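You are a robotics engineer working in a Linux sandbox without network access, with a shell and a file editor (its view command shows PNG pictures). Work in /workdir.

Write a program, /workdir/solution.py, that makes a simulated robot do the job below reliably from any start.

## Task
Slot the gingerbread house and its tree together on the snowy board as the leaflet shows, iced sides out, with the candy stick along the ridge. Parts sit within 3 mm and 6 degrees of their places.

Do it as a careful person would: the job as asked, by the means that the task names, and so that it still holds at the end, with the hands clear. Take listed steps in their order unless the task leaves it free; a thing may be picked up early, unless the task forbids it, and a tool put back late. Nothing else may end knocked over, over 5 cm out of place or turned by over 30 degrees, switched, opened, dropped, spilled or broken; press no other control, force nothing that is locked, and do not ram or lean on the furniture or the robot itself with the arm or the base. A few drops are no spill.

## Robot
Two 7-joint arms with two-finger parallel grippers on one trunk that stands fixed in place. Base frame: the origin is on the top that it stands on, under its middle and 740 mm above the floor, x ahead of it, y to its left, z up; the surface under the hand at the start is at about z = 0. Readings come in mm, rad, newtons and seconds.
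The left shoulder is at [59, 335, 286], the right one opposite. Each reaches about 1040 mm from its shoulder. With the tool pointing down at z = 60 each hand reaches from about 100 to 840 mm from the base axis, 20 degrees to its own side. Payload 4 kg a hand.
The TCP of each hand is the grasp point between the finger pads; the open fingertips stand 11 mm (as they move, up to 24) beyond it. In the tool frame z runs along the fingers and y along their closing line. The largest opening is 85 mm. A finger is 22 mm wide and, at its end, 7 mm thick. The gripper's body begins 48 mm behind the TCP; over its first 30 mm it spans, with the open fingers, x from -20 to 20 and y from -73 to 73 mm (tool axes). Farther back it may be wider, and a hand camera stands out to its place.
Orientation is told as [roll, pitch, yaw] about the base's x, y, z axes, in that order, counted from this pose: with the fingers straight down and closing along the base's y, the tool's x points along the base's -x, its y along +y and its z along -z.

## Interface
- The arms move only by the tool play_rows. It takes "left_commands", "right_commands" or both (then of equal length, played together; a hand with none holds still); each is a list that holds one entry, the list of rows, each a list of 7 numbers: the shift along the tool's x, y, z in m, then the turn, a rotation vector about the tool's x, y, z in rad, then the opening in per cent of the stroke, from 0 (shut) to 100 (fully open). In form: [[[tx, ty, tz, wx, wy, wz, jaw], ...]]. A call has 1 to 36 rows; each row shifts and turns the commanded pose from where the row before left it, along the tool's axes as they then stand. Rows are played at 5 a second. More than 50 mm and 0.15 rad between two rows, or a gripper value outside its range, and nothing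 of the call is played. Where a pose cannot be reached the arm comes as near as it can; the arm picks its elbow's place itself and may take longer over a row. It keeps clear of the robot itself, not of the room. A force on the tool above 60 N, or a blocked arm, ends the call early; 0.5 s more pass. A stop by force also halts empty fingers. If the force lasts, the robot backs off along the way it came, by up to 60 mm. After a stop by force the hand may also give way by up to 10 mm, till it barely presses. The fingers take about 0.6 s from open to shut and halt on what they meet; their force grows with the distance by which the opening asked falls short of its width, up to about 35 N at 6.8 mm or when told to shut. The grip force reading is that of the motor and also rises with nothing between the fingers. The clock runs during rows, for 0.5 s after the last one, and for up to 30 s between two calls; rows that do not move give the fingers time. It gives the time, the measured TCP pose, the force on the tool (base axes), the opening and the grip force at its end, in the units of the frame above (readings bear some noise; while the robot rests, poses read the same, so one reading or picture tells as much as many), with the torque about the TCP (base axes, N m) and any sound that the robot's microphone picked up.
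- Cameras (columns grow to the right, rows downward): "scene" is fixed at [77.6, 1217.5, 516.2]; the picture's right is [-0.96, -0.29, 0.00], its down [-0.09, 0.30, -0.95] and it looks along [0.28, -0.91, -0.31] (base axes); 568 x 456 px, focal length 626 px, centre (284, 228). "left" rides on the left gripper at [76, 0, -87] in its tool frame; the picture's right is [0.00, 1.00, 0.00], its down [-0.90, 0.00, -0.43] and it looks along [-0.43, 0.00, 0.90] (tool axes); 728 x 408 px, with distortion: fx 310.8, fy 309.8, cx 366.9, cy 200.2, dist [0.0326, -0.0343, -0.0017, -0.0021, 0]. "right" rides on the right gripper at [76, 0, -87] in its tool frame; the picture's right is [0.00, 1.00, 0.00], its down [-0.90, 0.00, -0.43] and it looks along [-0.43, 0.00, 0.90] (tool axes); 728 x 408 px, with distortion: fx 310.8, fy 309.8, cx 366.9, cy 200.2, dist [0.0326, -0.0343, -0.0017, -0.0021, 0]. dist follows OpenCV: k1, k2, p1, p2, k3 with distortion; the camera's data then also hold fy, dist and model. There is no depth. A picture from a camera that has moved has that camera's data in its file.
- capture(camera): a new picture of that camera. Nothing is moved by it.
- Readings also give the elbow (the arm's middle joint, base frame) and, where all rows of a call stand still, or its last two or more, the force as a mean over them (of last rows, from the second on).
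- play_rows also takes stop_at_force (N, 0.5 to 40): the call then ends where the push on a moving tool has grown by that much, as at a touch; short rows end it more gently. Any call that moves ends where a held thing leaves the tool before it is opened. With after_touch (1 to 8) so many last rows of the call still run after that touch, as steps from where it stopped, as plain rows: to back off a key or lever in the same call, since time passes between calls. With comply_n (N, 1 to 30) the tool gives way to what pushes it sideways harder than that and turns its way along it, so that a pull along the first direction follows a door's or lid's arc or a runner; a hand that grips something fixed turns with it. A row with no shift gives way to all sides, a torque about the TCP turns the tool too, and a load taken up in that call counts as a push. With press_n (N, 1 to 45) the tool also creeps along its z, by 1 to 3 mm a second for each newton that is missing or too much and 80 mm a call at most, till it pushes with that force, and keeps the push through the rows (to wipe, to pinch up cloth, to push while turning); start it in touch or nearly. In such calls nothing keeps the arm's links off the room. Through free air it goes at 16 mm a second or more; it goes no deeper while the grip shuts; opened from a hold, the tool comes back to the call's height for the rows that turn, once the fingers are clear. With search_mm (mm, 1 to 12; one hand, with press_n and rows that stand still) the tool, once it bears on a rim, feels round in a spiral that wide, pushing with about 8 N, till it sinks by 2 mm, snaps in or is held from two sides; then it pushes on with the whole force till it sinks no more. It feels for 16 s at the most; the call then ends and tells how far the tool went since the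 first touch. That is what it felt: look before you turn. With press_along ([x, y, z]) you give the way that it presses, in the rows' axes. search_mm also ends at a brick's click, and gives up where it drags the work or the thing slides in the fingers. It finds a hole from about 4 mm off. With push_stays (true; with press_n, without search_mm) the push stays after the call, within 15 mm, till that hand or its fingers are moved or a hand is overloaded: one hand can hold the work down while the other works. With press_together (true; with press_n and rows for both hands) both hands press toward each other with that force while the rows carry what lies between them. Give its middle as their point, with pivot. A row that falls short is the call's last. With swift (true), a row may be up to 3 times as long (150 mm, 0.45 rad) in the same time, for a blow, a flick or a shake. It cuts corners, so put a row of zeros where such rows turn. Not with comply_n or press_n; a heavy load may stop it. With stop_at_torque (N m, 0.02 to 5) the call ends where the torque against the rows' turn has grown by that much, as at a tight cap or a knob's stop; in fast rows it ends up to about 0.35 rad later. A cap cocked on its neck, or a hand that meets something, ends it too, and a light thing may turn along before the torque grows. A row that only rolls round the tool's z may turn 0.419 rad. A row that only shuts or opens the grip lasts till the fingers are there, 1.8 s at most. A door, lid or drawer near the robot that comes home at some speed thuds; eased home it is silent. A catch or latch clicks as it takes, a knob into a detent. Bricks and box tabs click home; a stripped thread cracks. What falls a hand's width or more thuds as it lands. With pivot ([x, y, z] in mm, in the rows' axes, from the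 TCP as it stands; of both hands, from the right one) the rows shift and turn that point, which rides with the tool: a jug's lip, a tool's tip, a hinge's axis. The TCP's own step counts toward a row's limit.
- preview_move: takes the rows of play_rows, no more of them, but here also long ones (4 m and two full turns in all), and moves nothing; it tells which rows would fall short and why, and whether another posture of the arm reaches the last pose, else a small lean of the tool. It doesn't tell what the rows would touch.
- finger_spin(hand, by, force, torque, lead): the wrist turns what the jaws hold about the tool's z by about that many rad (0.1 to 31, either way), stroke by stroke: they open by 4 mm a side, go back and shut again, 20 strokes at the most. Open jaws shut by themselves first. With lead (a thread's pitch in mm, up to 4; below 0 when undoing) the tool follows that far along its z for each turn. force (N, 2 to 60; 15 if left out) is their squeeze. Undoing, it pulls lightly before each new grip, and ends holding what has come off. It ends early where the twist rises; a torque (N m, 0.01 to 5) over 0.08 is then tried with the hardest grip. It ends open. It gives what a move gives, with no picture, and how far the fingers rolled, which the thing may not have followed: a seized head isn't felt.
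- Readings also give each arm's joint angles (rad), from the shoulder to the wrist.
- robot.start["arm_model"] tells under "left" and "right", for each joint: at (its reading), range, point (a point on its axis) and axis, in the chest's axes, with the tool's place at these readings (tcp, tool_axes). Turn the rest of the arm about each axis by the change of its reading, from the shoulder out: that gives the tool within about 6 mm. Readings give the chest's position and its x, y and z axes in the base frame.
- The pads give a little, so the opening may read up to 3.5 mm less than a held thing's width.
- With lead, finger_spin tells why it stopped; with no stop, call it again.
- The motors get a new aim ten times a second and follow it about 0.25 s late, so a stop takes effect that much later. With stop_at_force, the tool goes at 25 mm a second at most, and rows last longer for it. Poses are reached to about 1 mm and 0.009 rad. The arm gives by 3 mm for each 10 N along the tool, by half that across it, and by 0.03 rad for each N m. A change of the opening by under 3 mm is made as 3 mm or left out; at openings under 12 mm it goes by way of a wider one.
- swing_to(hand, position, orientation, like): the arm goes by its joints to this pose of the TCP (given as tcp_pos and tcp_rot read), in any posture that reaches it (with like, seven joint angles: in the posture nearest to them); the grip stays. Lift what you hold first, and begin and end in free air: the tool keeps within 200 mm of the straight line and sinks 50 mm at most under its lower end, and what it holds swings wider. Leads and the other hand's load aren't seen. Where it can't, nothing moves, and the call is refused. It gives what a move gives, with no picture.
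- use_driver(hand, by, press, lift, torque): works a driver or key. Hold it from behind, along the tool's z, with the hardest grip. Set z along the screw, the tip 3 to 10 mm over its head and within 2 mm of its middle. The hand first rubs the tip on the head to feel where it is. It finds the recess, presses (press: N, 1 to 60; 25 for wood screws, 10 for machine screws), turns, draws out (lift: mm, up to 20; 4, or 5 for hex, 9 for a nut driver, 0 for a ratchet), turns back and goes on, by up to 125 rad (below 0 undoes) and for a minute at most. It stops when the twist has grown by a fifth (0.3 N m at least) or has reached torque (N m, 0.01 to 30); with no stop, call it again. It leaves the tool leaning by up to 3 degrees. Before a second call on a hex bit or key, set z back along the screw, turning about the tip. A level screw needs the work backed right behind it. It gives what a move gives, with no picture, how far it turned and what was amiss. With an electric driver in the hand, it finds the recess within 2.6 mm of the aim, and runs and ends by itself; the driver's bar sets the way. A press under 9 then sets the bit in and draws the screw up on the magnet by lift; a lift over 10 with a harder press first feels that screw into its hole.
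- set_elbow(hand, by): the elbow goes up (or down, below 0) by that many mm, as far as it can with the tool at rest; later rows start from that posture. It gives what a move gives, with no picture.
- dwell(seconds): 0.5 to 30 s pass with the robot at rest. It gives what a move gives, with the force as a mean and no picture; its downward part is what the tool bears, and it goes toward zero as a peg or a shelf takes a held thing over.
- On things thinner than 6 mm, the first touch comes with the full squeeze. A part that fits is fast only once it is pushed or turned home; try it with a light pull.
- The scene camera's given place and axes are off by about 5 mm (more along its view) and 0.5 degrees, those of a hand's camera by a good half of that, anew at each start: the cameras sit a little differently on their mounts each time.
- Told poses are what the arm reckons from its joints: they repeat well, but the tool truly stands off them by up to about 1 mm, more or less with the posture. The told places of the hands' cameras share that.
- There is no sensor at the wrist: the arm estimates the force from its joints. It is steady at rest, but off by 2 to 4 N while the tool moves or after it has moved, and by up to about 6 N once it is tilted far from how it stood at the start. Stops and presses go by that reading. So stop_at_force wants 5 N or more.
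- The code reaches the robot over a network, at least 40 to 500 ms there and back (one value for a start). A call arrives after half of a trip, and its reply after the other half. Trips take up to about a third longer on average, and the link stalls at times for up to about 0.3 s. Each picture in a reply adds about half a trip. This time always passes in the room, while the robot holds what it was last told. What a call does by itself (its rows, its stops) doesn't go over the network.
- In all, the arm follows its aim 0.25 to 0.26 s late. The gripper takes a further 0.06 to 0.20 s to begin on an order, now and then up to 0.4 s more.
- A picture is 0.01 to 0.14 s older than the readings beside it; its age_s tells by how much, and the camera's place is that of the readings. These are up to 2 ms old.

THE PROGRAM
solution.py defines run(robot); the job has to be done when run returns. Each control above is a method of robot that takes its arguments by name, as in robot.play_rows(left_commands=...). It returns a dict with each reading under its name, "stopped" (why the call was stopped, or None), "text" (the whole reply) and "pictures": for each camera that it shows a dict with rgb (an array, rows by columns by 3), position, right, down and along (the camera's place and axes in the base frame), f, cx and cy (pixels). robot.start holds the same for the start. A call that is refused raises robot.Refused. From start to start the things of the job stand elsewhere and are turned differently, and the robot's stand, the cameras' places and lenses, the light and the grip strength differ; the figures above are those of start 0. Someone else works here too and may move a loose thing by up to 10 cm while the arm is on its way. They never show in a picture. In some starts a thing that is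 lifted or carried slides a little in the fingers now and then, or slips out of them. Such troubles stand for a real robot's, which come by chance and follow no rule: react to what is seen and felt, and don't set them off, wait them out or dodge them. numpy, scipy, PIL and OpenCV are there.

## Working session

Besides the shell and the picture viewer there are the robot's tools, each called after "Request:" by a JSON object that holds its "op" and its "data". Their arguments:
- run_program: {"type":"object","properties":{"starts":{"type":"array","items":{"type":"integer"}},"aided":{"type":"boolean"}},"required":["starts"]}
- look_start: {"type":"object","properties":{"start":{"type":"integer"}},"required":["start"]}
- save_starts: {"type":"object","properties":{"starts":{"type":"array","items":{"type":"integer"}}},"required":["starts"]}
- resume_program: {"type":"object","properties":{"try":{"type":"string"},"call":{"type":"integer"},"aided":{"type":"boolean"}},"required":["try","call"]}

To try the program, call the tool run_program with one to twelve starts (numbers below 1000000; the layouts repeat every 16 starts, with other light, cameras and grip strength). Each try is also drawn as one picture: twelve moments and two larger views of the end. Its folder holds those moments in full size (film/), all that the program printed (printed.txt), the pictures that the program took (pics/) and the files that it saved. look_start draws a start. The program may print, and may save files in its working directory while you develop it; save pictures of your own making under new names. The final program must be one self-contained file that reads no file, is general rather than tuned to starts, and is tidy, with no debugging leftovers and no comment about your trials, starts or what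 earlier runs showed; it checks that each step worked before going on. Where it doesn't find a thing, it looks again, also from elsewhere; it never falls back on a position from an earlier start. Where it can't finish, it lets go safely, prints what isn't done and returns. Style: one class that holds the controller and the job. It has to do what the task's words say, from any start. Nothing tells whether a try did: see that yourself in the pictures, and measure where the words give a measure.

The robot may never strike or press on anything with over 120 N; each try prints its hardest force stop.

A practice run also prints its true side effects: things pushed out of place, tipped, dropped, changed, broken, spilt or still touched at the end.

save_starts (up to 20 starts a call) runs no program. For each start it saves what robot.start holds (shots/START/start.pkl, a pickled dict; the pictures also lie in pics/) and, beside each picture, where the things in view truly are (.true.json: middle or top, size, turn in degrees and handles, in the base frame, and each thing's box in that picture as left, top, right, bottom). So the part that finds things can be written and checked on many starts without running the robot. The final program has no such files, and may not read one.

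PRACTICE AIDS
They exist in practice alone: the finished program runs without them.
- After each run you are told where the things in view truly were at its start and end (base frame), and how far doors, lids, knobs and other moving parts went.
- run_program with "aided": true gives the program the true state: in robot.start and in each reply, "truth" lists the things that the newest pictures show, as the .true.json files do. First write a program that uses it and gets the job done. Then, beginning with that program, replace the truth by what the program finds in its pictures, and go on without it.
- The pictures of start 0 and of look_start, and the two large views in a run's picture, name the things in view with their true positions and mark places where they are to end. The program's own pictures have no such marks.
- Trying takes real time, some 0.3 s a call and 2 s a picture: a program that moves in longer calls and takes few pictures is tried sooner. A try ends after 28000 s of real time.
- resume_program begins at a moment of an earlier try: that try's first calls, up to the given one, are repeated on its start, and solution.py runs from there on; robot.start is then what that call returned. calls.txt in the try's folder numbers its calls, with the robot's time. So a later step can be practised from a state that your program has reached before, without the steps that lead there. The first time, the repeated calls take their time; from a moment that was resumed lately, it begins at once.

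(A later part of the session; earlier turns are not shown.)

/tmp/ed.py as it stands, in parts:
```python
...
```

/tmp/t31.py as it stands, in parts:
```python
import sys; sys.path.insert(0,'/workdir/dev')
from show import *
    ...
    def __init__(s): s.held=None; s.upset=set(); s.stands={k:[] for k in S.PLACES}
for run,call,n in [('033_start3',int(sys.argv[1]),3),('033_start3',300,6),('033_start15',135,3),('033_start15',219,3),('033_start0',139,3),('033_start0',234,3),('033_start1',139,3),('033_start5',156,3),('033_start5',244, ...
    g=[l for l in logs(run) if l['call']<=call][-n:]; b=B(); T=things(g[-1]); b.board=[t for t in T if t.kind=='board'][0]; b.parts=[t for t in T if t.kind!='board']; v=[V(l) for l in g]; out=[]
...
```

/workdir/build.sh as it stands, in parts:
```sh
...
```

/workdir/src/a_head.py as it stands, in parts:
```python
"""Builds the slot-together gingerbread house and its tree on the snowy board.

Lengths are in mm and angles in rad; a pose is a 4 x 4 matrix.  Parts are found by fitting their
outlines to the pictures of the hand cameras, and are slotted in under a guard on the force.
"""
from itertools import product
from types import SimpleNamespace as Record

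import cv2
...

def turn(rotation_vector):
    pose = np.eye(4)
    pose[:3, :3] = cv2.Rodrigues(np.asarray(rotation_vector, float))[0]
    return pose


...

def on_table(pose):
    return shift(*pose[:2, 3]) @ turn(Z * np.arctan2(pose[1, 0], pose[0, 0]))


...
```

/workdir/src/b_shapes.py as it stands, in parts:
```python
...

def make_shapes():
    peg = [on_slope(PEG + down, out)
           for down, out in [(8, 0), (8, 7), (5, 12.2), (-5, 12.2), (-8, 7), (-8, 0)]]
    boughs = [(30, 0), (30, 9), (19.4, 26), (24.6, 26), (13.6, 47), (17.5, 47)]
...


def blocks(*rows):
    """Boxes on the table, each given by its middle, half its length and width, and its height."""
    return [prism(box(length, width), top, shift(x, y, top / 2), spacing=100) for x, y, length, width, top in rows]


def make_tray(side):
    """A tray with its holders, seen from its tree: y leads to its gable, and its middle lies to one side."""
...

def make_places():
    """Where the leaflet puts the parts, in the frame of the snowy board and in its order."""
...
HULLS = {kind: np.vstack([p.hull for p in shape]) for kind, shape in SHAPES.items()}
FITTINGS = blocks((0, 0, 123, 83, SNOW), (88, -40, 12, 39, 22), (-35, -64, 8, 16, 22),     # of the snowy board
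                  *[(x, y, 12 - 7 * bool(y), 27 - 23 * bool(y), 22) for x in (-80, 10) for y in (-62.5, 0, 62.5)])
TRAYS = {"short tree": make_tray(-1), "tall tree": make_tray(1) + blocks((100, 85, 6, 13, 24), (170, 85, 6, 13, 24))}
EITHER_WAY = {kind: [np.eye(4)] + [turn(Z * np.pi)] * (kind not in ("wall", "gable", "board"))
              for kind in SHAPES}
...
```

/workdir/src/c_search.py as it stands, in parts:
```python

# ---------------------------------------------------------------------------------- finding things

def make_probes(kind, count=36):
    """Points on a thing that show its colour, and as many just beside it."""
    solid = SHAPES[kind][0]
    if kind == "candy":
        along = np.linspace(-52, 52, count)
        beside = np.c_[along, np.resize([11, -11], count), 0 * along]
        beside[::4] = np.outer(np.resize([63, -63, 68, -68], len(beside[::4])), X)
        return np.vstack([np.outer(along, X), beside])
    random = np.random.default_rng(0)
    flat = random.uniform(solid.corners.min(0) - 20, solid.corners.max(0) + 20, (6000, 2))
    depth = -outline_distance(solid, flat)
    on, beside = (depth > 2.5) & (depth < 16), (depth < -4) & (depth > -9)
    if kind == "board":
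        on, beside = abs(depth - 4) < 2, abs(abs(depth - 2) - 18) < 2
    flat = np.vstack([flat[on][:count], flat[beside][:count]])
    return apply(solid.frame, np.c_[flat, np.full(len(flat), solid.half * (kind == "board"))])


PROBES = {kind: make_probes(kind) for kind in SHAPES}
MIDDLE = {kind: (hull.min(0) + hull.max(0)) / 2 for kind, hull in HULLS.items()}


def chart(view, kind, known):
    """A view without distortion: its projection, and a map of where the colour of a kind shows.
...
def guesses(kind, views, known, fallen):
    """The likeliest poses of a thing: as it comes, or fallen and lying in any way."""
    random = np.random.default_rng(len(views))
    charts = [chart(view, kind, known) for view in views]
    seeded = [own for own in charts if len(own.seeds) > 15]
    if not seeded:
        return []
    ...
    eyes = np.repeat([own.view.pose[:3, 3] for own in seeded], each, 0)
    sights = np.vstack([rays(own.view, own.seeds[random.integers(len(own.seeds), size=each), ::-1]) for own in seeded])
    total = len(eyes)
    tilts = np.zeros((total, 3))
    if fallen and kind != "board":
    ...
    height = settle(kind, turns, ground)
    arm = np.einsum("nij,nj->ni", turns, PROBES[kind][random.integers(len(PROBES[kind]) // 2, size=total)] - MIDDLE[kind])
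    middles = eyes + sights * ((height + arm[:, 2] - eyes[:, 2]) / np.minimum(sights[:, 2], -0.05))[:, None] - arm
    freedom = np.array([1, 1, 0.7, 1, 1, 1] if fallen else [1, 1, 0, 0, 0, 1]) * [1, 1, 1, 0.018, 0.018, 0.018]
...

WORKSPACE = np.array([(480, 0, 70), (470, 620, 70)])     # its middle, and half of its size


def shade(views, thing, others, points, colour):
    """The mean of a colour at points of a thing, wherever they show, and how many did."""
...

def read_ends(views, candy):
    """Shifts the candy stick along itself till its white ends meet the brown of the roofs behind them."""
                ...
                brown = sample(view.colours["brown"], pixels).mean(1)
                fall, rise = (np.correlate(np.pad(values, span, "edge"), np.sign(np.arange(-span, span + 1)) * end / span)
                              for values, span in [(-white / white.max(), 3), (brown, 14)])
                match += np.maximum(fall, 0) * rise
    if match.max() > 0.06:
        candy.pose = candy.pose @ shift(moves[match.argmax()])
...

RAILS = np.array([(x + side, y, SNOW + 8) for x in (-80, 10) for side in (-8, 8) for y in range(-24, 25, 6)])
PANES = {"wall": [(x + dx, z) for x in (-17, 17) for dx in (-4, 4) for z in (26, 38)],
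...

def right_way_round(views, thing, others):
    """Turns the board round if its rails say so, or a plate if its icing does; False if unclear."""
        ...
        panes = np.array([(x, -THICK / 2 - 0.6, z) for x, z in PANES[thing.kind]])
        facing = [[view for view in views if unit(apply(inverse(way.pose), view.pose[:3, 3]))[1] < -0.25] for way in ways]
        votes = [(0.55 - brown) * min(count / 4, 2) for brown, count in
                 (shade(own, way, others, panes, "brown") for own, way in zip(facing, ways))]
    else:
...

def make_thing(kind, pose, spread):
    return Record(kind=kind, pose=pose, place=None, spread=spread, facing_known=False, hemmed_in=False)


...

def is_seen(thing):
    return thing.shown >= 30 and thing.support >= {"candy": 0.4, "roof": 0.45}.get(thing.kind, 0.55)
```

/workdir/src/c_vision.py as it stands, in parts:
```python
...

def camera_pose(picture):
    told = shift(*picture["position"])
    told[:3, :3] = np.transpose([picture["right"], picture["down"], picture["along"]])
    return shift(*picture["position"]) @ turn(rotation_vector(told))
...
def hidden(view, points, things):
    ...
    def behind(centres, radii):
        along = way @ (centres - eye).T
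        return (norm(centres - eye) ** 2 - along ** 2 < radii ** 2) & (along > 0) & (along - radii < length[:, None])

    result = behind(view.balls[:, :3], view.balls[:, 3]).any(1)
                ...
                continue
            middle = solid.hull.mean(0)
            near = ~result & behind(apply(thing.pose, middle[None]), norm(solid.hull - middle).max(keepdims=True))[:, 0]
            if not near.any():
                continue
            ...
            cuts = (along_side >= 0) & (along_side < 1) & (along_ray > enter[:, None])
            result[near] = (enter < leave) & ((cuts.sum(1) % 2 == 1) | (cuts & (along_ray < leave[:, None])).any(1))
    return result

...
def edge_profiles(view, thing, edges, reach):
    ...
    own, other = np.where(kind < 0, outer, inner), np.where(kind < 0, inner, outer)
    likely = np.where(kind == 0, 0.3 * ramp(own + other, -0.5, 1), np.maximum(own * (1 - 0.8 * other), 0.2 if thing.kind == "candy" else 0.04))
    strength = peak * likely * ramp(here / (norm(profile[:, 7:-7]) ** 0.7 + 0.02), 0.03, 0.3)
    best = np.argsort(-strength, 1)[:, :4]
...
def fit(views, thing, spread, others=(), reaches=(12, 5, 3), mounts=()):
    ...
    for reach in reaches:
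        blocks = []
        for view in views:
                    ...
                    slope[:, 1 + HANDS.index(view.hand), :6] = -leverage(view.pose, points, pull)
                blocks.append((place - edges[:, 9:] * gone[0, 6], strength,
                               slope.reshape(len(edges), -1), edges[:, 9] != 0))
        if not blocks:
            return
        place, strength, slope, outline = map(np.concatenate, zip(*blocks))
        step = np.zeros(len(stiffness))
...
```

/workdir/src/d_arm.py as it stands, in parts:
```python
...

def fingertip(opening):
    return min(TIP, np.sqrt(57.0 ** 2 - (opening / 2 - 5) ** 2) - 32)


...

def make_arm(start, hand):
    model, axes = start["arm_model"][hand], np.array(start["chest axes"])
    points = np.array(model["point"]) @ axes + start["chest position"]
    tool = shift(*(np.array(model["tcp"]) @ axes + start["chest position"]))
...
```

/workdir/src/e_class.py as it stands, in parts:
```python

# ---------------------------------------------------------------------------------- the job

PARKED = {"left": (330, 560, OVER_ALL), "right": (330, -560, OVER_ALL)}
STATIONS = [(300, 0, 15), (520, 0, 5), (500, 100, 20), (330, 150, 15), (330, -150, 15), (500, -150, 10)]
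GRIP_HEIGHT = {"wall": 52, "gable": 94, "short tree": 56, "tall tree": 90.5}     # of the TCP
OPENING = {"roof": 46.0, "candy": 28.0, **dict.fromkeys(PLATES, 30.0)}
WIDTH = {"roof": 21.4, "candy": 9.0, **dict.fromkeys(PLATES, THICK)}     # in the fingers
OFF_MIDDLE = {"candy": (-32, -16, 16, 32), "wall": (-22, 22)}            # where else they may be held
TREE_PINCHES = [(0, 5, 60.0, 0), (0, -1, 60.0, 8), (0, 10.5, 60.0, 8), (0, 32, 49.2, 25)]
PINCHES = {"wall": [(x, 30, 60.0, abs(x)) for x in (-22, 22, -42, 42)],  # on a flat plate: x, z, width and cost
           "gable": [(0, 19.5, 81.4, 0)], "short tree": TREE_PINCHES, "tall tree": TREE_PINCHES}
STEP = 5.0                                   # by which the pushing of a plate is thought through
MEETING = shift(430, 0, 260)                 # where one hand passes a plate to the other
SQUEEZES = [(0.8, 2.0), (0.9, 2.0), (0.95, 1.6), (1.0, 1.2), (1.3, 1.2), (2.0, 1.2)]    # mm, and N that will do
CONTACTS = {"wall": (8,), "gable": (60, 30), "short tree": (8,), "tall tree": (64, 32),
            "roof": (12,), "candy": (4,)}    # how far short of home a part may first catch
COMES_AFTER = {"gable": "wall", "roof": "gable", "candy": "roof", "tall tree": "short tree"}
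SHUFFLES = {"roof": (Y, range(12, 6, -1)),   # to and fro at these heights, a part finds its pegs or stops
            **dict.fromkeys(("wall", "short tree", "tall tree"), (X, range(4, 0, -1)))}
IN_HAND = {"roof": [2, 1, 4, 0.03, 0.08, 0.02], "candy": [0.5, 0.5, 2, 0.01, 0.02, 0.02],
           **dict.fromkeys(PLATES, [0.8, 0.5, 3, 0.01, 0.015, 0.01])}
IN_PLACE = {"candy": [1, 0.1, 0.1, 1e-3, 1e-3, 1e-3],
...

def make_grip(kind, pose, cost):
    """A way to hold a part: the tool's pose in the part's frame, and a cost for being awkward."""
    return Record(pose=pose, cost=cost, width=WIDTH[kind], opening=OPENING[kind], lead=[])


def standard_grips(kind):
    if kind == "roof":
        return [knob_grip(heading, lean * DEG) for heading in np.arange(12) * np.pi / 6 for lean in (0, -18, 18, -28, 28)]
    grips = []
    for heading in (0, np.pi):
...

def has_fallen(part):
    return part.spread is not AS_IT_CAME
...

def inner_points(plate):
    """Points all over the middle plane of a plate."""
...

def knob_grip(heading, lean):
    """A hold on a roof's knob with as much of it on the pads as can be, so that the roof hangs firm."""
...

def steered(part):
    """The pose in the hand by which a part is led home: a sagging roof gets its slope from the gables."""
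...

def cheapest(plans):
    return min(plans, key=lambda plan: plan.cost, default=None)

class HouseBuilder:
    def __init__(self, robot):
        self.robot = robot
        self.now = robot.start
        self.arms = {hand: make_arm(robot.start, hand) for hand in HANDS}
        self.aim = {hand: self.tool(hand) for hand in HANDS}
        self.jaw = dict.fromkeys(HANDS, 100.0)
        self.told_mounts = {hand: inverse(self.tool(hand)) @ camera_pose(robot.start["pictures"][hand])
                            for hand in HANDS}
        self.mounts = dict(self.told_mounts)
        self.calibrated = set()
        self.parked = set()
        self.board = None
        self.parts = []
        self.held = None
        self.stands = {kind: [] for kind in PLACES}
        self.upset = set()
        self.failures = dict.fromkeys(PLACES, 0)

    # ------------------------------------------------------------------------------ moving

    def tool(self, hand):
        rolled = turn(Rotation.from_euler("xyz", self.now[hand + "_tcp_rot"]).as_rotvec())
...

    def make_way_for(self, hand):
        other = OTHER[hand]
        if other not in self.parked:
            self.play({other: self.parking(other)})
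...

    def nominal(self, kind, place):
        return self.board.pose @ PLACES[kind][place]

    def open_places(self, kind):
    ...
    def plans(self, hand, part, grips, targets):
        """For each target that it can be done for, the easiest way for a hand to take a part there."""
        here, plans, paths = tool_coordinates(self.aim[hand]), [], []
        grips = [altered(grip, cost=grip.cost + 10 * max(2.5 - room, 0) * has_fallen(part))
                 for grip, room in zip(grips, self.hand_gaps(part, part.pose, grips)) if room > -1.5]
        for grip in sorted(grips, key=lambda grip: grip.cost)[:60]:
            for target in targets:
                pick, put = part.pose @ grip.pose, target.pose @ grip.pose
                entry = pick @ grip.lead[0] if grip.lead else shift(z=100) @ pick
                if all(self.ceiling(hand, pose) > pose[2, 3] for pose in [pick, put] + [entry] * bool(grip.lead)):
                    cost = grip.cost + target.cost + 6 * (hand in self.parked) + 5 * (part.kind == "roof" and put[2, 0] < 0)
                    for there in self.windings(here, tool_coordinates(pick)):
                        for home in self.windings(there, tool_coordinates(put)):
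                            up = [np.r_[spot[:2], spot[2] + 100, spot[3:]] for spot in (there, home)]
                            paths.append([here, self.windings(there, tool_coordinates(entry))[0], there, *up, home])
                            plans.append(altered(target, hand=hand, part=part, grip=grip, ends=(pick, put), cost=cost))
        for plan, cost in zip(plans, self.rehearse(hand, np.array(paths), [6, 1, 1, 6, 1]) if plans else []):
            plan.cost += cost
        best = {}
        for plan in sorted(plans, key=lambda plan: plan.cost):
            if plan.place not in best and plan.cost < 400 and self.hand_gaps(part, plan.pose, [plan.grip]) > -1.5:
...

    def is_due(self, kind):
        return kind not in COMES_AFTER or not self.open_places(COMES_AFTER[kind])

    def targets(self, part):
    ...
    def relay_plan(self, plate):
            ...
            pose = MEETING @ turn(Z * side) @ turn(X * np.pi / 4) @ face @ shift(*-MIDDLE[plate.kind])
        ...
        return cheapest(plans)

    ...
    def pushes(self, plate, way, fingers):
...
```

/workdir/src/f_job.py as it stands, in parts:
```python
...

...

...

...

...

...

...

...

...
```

```bash
cd /workdir && python3 - <<'E'
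exec(open('/tmp/ed.py').read())
# ---- head
cut(a,'"""Builds','from itertools','''"""Builds the slot-together gingerbread house and its tree on the snowy board.

The parts go on in the leaflet's order: walls, gables, roofs, candy stick, short tree, tall tree.
Each is found by fitting its outline to the pictures of the hand cameras, taken with a light
squeeze, slotted in under a guard on the force, and looked at again.  A part that has fallen is
sought and taken up anew.  Lengths are in mm and angles in rad; a pose is a 4 x 4 matrix.
"""
''')
sub(a,"def turn(rotation_vector):","def turn(vector):")
sub(a,"np.asarray(rotation_vector, float)","np.asarray(vector, float)")
sub(a,"def on_table(pose):\n",'def on_table(pose):\n    """The pose set level on the table, with its place and heading kept."""\n')
# ---- shapes
sub(b,"def make_shapes():\n",'def make_shapes():\n    """The shape of each kind of part, and of the snowy board."""\n')
sub(b,"""    return [prism(box(length, width), top, shift(x, y, top / 2), spacing=100) for x, y, length, width, top in rows]
""","""    return [prism(box(length, width), top, shift(x, y, top / 2), spacing=100)
            for x, y, length, width, top in rows]
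""")
cut(b,"def make_tray(side):","def make_places",'''def make_tray(side, *more):
    """A tray with its holders, seen from its tree: y leads to its gable, and its middle lies to one side."""
    holders = [(0, 0, 9, 13, 20), (0, 80, 31, 13, 20), (0, -75, 31, 13, 20)]
    return blocks((60 * side, 5, 135, 115, TRAY), *holders, *more)


def make_fittings():
    """The snow of the board, with the rails, stops and sweets that stand on it."""
    rails = [(x, 0, 12, 27, 22) for x in (-80, 10)] + [(88, -40, 12, 39, 22)]
    stops = [(x, y, 5, 4, 22) for x in (-80, 10) for y in (-62.5, 62.5)]
    return blocks((0, 0, 123, 83, SNOW), (-35, -64, 8, 16, 22), *rails, *stops)


''')
cut(b,"FITTINGS = blocks(","EITHER_WAY =",'''MIDDLE = {kind: (hull.min(0) + hull.max(0)) / 2 for kind, hull in HULLS.items()}
FITTINGS = make_fittings()
TRAYS = {"short tree": make_tray(-1), "tall tree": make_tray(1, (100, 85, 6, 13, 24), (170, 85, 6, 13, 24))}
''')
# ---- vision
sub(v,"def camera_pose(picture):\n",'def camera_pose(picture):\n    """The pose of a picture\'s camera, with its rounded axes made square again."""\n')
sub(v,"""        return (norm(centres - eye) ** 2 - along ** 2 < radii ** 2) & (along > 0) & (along - radii < length[:, None])
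""","""        met = norm(centres - eye) ** 2 - along ** 2 < radii ** 2
        return met & (along > 0) & (along - radii < length[:, None])
""")
sub(v,"""            middle = solid.hull.mean(0)
            near = ~result & behind(apply(thing.pose, middle[None]), norm(solid.hull - middle).max(keepdims=True))[:, 0]
""","""            middle = solid.hull.mean(0, keepdims=True)
            radius = norm(solid.hull - middle).max(keepdims=True)
            near = ~result & behind(apply(thing.pose, middle), radius)[:, 0]
""")
sub(v,"""            result[near] = (enter < leave) & ((cuts.sum(1) % 2 == 1) | (cuts & (along_ray < leave[:, None])).any(1))
""","""            inside, crossing = cuts.sum(1) % 2 == 1, (cuts & (along_ray < leave[:, None])).any(1)
            result[near] = (enter < leave) & (inside | crossing)
""")
sub(v,"""    likely = np.where(kind == 0, 0.3 * ramp(own + other, -0.5, 1), np.maximum(own * (1 - 0.8 * other), 0.2 if thing.kind == "candy" else 0.04))
""","""    least = 0.2 if thing.kind == "candy" else 0.04           # half of the candy stick is white
    likely = np.where(kind == 0, 0.3 * ramp(own + other, -0.5, 1), np.maximum(own * (1 - 0.8 * other), least))
""")
s=open(v).read().replace("blocks = []","terms = []").replace("blocks.append((place - edges[:, 9:] * gone[0, 6], strength,\n                               slope","terms.append((place - edges[:, 9:] * gone[0, 6], strength,\n                              slope").replace("if not blocks:","if not terms:").replace("zip(*blocks)","zip(*terms)"); open(v,'w').write(s)
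# ---- search
s=open(c).read()
i=s.index("RAILS = np.array"); j=s.index("def right_way_round"); s=s[:i]+s[j:]
s=s.replace("WORKSPACE = np.array([(480, 0, 70), (470, 620, 70)])     # its middle, and half of its size\n\n\n","")
s=s.replace("MIDDLE = {kind: (hull.min(0) + hull.max(0)) / 2 for kind, hull in HULLS.items()}\n","")
s=s.replace("settle(","resting_height(")
s=s.replace("finding things\n\n","""finding things

WORKSPACE = np.array([(480, 0, 70), (470, 620, 70)])     # its middle, and half of its size
RAILS = np.array([(x + side, y, SNOW + 8)                # points on the blue rails for the walls
                  for x in (-80, 10) for side in (-8, 8) for y in range(-24, 25, 6)])
PANES = {"wall": [(x + dx, z) for x in (-17, 17) for dx in (-4, 4) for z in (26, 38)],
         "gable": [(x, z) for x in (-4, 4) for z in (22, 32, 66, 74)]}       # on windows and door

# Spreads: by how much a fit may shift a thing along its axes, and turn it about them.
UNMOVED = [0.25, 0.25, 0.01, 1e-4, 1e-4, 5e-4]
ON_TABLE = [8, 8, 0.01, 1e-4, 1e-4, 0.05]
NEAR_TABLE = [8, 8, 3, 0.01, 0.01, 0.08]
AS_IT_CAME = [8, 8, 0.03, 0.01, 0.002, 0.08]
ANY_WAY = [8, 8, 8, 0.1, 0.1, 0.1]
NEAR_PLACE = [3, 3, 2, 0.05, 0.03, 0.03]
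IN_HAND = {"roof": [2, 1, 4, 0.03, 0.08, 0.02], "candy": [0.5, 0.5, 2, 0.01, 0.02, 0.02],
           **dict.fromkeys(PLATES, [0.8, 0.5, 3, 0.01, 0.015, 0.01])}
IN_PLACE = {"candy": [1, 0.1, 0.1, 1e-3, 1e-3, 1e-3],
            **dict.fromkeys(PLATES + ("roof",), [1.5, 1.5, 0.7, 0.03, 0.03, 0.02])}


""",1)
open(c,'w').write(s)
sub(c,"""    sights = np.vstack([rays(own.view, own.seeds[random.integers(len(own.seeds), size=each), ::-1]) for own in seeded])
""","""    sights = np.vstack([rays(own.view, own.seeds[random.integers(len(own.seeds), size=each), ::-1])
                        for own in seeded])
""")
sub(c,"""    arm = np.einsum("nij,nj->ni", turns, PROBES[kind][random.integers(len(PROBES[kind]) // 2, size=total)] - MIDDLE[kind])
""","""    spots = PROBES[kind][random.integers(len(PROBES[kind]) // 2, size=total)]
    arm = np.einsum("nij,nj->ni", turns, spots - MIDDLE[kind])
""")
sub(c,'''    """The likeliest poses of a thing: as it comes, or fallen and lying in any way."""
''','''    """The likeliest poses of a thing: as it comes, or fallen and lying in any way.

    Random poses are laid on the rays of pixels with its colour; the best are bred in ever finer steps.
    """
''')
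sub(c,"""                fall, rise = (np.correlate(np.pad(values, span, "edge"), np.sign(np.arange(-span, span + 1)) * end / span)
                              for values, span in [(-white / white.max(), 3), (brown, 14)])
                match += np.maximum(fall, 0) * rise
""","""                match += np.maximum(end * rise(-white / white.max(), 3), 0) * end * rise(brown, 14)
""")
sub(c,"def read_ends(",'''def rise(values, span):
    """How much higher so many values after each one are than as many before it."""
    return np.correlate(np.pad(values, span, "edge"), np.sign(np.arange(-span, span + 1)) / span)


def read_ends(''')
sub(c,"""        facing = [[view for view in views if unit(apply(inverse(way.pose), view.pose[:3, 3]))[1] < -0.25] for way in ways]
""","""        facing = [[view for view in views if unit(apply(inverse(way.pose), view.pose[:3, 3]))[1] < -0.25]
                  for way in ways]
""")
sub(c,"def make_thing(kind, pose, spread):\n",'def make_thing(kind, pose, spread):\n    """A thing just found: it has no place yet, and its iced side is still to be seen."""\n')
sub(c,"def is_seen(thing):\n",'def is_seen(thing):\n    """Whether the last fit found enough of a thing\'s outline."""\n')
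# ---- arm
sub(d,"def fingertip(opening):\n",'def fingertip(opening):\n    """How far the fingertips stand beyond the TCP at an opening."""\n')
sub(d,"def make_arm(start, hand):\n",'def make_arm(start, hand):\n    """The model of an arm in the base frame."""\n')
# ---- constants of the job
cut(e,"# ---------------------------------------------------------------------------------- the job","def make_grip",'''# ---------------------------------------------------------------------------------- grips and pushes

GRIP_HEIGHT = {"wall": 52, "gable": 94, "short tree": 56, "tall tree": 90.5}     # of the TCP
OPENING = {"roof": 46.0, "candy": 28.0, **dict.fromkeys(PLATES, 30.0)}   # on the way to a part
WIDTH = {"roof": 21.4, "candy": 9.0, **dict.fromkeys(PLATES, THICK)}     # in the fingers
OFF_MIDDLE = {"candy": (-32, -16, 16, 32), "wall": (-22, 22)}            # where else they may be held
TREE_PINCHES = [(0, 5, 60.0, 0), (0, -1, 60.0, 8), (0, 10.5, 60.0, 8), (0, 32, 49.2, 25)]
PINCHES = {"wall": [(x, 30, 60.0, abs(x)) for x in (-22, 22, -42, 42)],  # on a flat plate: x, z, width and cost
           "gable": [(0, 19.5, 81.4, 0)], "short tree": TREE_PINCHES, "tall tree": TREE_PINCHES}
STEP = 5.0                                   # by which the pushing of a plate is thought through


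''')
s=open(e).read()
i=s.index("def knob_grip"); j=s.index("def steered"); knob=s[i:j]; s=s[:i]+s[j:]
s=s.replace("def standard_grips(kind):\n",knob+'def standard_grips(kind):\n    """Holds from above: on a roof\'s knob, across the candy stick, or on the faces of a plate."""\n')
i=s.index("def has_fallen"); j=s.index("def inner_points"); part=s[i:j]; s=s[:i]+s[j:]
s=s.replace("def make_grip",part+"def make_grip",1)
s=s.replace("def cheapest(plans):",'''# ---------------------------------------------------------------------------------- the job

PARKED = {"left": (330, 560, OVER_ALL), "right": (330, -560, OVER_ALL)}
STATIONS = [(300, 0, 15), (520, 0, 5), (500, 100, 20),   # for looking over the table: x, y, and lean in degrees
            (330, 150, 15), (330, -150, 15), (500, -150, 10)]
MEETING = shift(430, 0, 260)                 # where one hand passes a plate to the other
SQUEEZES = [(0.8, 2.0), (0.9, 2.0), (0.95, 1.6),         # mm under a part's width, and the force that will do
            (1.0, 1.2), (1.3, 1.2), (2.0, 1.2)]
COMES_AFTER = {"gable": "wall", "roof": "gable", "candy": "roof", "tall tree": "short tree"}
CONTACTS = {"wall": (8,), "gable": (60, 30), "short tree": (8,), "tall tree": (64, 32),
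            "roof": (12,), "candy": (4,)}    # how far short of home a part may first catch
SHUFFLES = {"roof": (Y, range(12, 6, -1)),   # to and fro at these heights, a part finds its pegs or stops
            **dict.fromkeys(("wall", "short tree", "tall tree"), (X, range(4, 0, -1)))}
SEATS = {"wall": (58, 0, 0), "gable": (45, 0, 30), "short tree": (30, 0, 0), "tall tree": (30, 0, 0),
         "roof": (0, 40, 0), "candy": (40, 0, 0)}        # a part rests here and just opposite
LEEWAY = {"roof": (5, 4, 3.5), "candy": (2.5, 6, 6),     # by how much these may seem to be off
          **dict.fromkeys(PLATES, (4, 4, 2.5))}
PATIENCE = 10                                # failed attempts, after which a kind of part is given up


def cheapest(plans):''')
open(e,'w').write(s)
sub(e,"""        return [knob_grip(heading, lean * DEG) for heading in np.arange(12) * np.pi / 6 for lean in (0, -18, 18, -28, 28)]
""","""        return [knob_grip(heading * DEG, lean * DEG)
                for heading in range(0, 360, 30) for lean in (0, -18, 18, -28, 28)]
""")
sub(e,'''    """A way to hold a part: the tool's pose in the part's frame, and a cost for being awkward."""
''','''    """A way to hold a part: the tool's pose in the part's frame, and a cost for being awkward.

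    Its lead holds the poses on the way in, where the fingers cannot come straight.
    """
''')
cut(e,"class HouseBuilder:","    # ------------------------------------------------------------------------------ moving",'''class HouseBuilder:
    """Controls both arms, keeps track of the parts, and builds the house."""

    def __init__(self, robot):
        self.robot = robot
        self.now = robot.start                                   # the newest readings
        self.arms = {hand: make_arm(robot.start, hand) for hand in HANDS}
        self.aim = {hand: self.tool(hand) for hand in HANDS}     # the commanded poses
        self.jaw = dict.fromkeys(HANDS, 100.0)                   # the commanded openings, in per cent
        self.told_mounts = {hand: inverse(self.tool(hand)) @ camera_pose(robot.start["pictures"][hand])
                            for hand in HANDS}
        self.mounts = dict(self.told_mounts)                     # the cameras' poses on their tools
        self.calibrated = set()
        self.parked = set()
        self.board = None
        self.parts = []
        self.held = None
        self.stands = {kind: [] for kind in PLACES}              # the holders that parts were taken from
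        self.upset = set()                                       # kinds of which a part may have fallen
        self.failures = dict.fromkeys(PLACES, 0)

''')
sub(e,"    def make_way_for(self, hand):\n",'    def make_way_for(self, hand):\n        """Parks the other hand."""\n')
cut(e,"        here, plans, paths = tool_coordinates(self.aim[hand]), [], []","        best = {}",'''        here, plans, paths = tool_coordinates(self.aim[hand]), [], []
        grips = [altered(grip, cost=grip.cost + 10 * max(2.5 - room, 0) * has_fallen(part))
                 for grip, room in zip(grips, self.hand_gaps(part, part.pose, grips)) if room > -1.5]
        for grip, target in product(sorted(grips, key=lambda grip: grip.cost)[:60], targets):
            pick, put = part.pose @ grip.pose, target.pose @ grip.pose
            entry = pick @ grip.lead[0] if grip.lead else shift(z=100) @ pick
            if any(self.ceiling(hand, pose) <= pose[2, 3] for pose in [pick, put] + [entry] * bool(grip.lead)):
                continue
            camera_low = part.kind == "roof" and put[2, 0] < 0
            cost = grip.cost + target.cost + 6 * (hand in self.parked) + 5 * camera_low
            for there in self.windings(here, tool_coordinates(pick)):
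                for home in self.windings(there, tool_coordinates(put)):
                    up = [np.r_[spot[:2], spot[2] + 100, spot[3:]] for spot in (there, home)]
                    paths.append([here, self.windings(there, tool_coordinates(entry))[0], there, *up, home])
                    plans.append(altered(target, hand=hand, part=part, grip=grip, ends=(pick, put), cost=cost))
        for plan, cost in zip(plans, self.rehearse(hand, np.array(paths), [6, 1, 1, 6, 1]) if plans else []):
            plan.cost += cost
''')
sub(e,"""            plans += self.plans(hand, plate, edge_grips(plate), [Record(action=self.relay, place=None, pose=pose, cost=0)])
""","""            target = Record(action=self.relay, place=None, pose=pose, cost=0)
            plans += self.plans(hand, plate, edge_grips(plate), [target])
""")
sub(e,"""            if (relief(tips + way * STEP * count) > tips[:, 2] - 3).any() or not amid(apply(pose, MIDDLE[plate.kind])):
""","""            blocked = (relief(tips + way * STEP * count) > tips[:, 2] - 3).any()
            if blocked or not amid(apply(pose, MIDDLE[plate.kind])):
""")
sub(e,"    def nominal(self, kind, place):\n",'    def nominal(self, kind, place):\n        """The pose that a part is to have at one of the places of its kind."""\n')
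sub(e,"    def is_due(self, kind):\n",'    def is_due(self, kind):\n        """Whether the parts that this kind goes on are all in place."""\n')
# ---- job
s=open(f).read().replace("self.settle(","self.count_as_placed(").replace("def settle(","def count_as_placed("); open(f,'w').write(s)
sub(f,"""                steps[hand] = self.route(hand, goal, height=OVER_ALL)""","""                steps[hand] = self.route(hand, goal, height=OVER_ALL)""")
sub(f,"""                poses = tool_poses(np.array([np.r_[spot[:2], 0, 0, 0, first + k * step] for k in range(len(heights))]))
""","""                headings = first + step * np.arange(len(heights))
                poses = tool_poses(np.array([np.r_[spot[:2], 0, 0, 0, heading] for heading in headings]))
""")
sub(f,"""        sides = [[tool_poses(np.r_[middle[:2], 175, 0, 0, heading + angle]) @ shift({"roof": 0, "candy": -45}.get(part.kind, 50))]
""","""        back = {"roof": 0, "candy": -45}.get(part.kind, 50)
        sides = [[tool_poses(np.r_[middle[:2], 175, 0, 0, heading + angle]) @ shift(back)]
""")
sub(f,"    def take(self, plan):\n",'    def take(self, plan):\n        """Measures a part from close by, grips it, and tells whether it is in the fingers."""\n')
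sub(f,"    def forget(self, part, upset):\n",'    def forget(self, part, upset):\n        """Drops a part from what is known, so that it is sought anew."""\n')
sub(f,"    def missing(self):\n",'    def missing(self):\n        """The kind of each part that has not been found."""\n')
sub(f,"    def next_plan(self):\n",'    def next_plan(self):\n        """A plan for the first kind, in the leaflet\'s order, that something can be done for."""\n')
sub(f,"self.failures[kind] < 10 and","self.failures[kind] < PATIENCE and")
cut(f,"    def build(self):","def run(robot)",'''    def assemble(self):
        """Puts part after part in place; at the end it looks again, and mends what it can."""
        self.survey()
        for _ in range(2):
            while self.board and (plan := self.next_plan()):
                self.carry_out(plan)
            if not self.undone():
                self.review(self.working_hand(), self.board.pose[:3, 3], self.uppermost())
            if not self.undone():
                return
            self.survey()

    def give_up(self):
        """Lowers what a hand still holds till it rests on something, and lets it go."""
        self.wait()
        self.aim = {hand: self.tool(hand) for hand in HANDS}
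        for hand in filter(self.holds, HANDS if self.held else ()):
            self.play({hand: [(at_height(self.aim[hand], TIP + 2), None, 5)]}, stop_at_force=6)
            self.let_go(hand, self.now[hand + "_opening"] + 10)

    def build(self):
        """Does the job, takes both hands clear, and prints how things stand."""
        try:
            self.assemble()
        except self.robot.Refused as refusal:
            print("The robot refused a call:", refusal)
            self.give_up()
        for hand in HANDS:
            self.make_way_for(hand)
        print("Not in place: " + ", ".join(self.undone()) if self.undone() else "The house and its tree are built.")


''')
E
./build.sh && awk 'length>118 {print FILENAME":"FNR": "length}' src/*.py; (echo 0; echo 5) | OMP_NUM_THREADS=1 xargs -P 2 -I{} python3 dev/fake.py 2 {} | cut -c1-200; python3 /tmp/t31.py 216 | head -3; cat > /tmp/t32.py <<'E'
# old and new source give the same numbers
import sys,types,pickle; sys.path.insert(0,'/workdir/dev')
from show import *
O=types.ModuleType('o'); exec(''.join(open(f'/tmp/src_033/{n}.py').read() for n in 'a_head b_shapes c_vision c_search d_arm e_class f_job'.split()),O.__dict__)
key=lambda s:sorted(tuple(p.hull.round(3).ravel()) for p in s)
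print(key(O.FITTINGS)==key(S.FITTINGS),all(key(O.TRAYS[k])==key(S.TRAYS[k]) for k in S.TRAYS))
print([n for n in dir(O) if n.isupper() and repr(getattr(O,n))!=repr(getattr(S,n))])
print(all(np.allclose(a.pose,b.pose) and abs(a.cost-b.cost)<1e-9 for k in S.PLACES for a,b in zip(O.standard_grips(k),S.standard_grips(k))))
L=logs('033_start2'); v=[V(l) for l in L[:4]]
R=[]
for M in (O,S):
    bd=M.find(['board'],v,[]); R.append(bd+M.find(['wall','wall','roof','roof','candy','tall tree'],v,bd))
print([(a.kind,float(abs(a.pose-b.pose).max())) for a,b in zip(*R)])
g=[l for l in L if l['tag']=='check'][-1]; R=[]
for M in (O,S):
    T=things(g); p=[t for t in T if t.kind=='candy'][0]; p.pose=p.pose@S.shift(3); M.read_ends([V(g)],p); R.append(p.pose[:3,3])
print(R)
E
python3 /tmp/t32.py
```

```text
0 t 311 {'joint': (0.15, 'wall', 'r7'), 'miss': (-0.0, 'tall tree', ''), 'leaf': (69.06, 'tall tree', '')} r4/0 r7/0 r5/0 r5/0 r15/18 r22/28 r78/20 r4/0 r5/0 
5 t 325 {'joint': (0.1, 'candy', 'l4'), 'miss': (-0.0, 'tall tree', ''), 'leaf': (62.75, 'gable', '')} r4/0 r7/0 r5/0 r7/0 r11/18 l12/0 l30/0 l4/0 l5/0 
033_start3 211 close_in [] ['candy0 0.00 n41 home0', 'short tree0 0.00 n98 home1']
033_start3 298 survey ['candy'] ['candy0 0.64 n286 home0', False, 'short tree0 0.00 n580 home1']
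033_start15 135 look_round ['roof'] ['roof0 0.04 n195 home1', 'roof1 0.12 n548 home0', 'short tree0 0.00 n184 home1']
True True
['FITTINGS']
True
[('board', 0.0), ('roof', 0.0), ('tall tree', 0.0), ('wall', 0.0), ('candy', 0.0), ('roof', 0.0), ('wall', 0.0)]
[array([530.82, -46.3 , 127.1 ]), array([530.82, -46.3 , 127.1 ])]
```

```bash
cd /workdir && ./build.sh && cp -r src /tmp/src_034 && tail -5 solution.py && grep -c "truth\|pickle\|open(" solution.py; md5sum solution.py; ls runs/033_start0
```

```text
        print("Not in place: " + ", ".join(self.undone()) if self.undone() else "The house and its tree are built.")


def run(robot):
    HouseBuilder(robot).build()
0
67bbf3ccb0bff39876543b15455814da  solution.py
calls.txt
film
film.png
log.pkl
pics
printed.txt
solution.py
trace.txt
```

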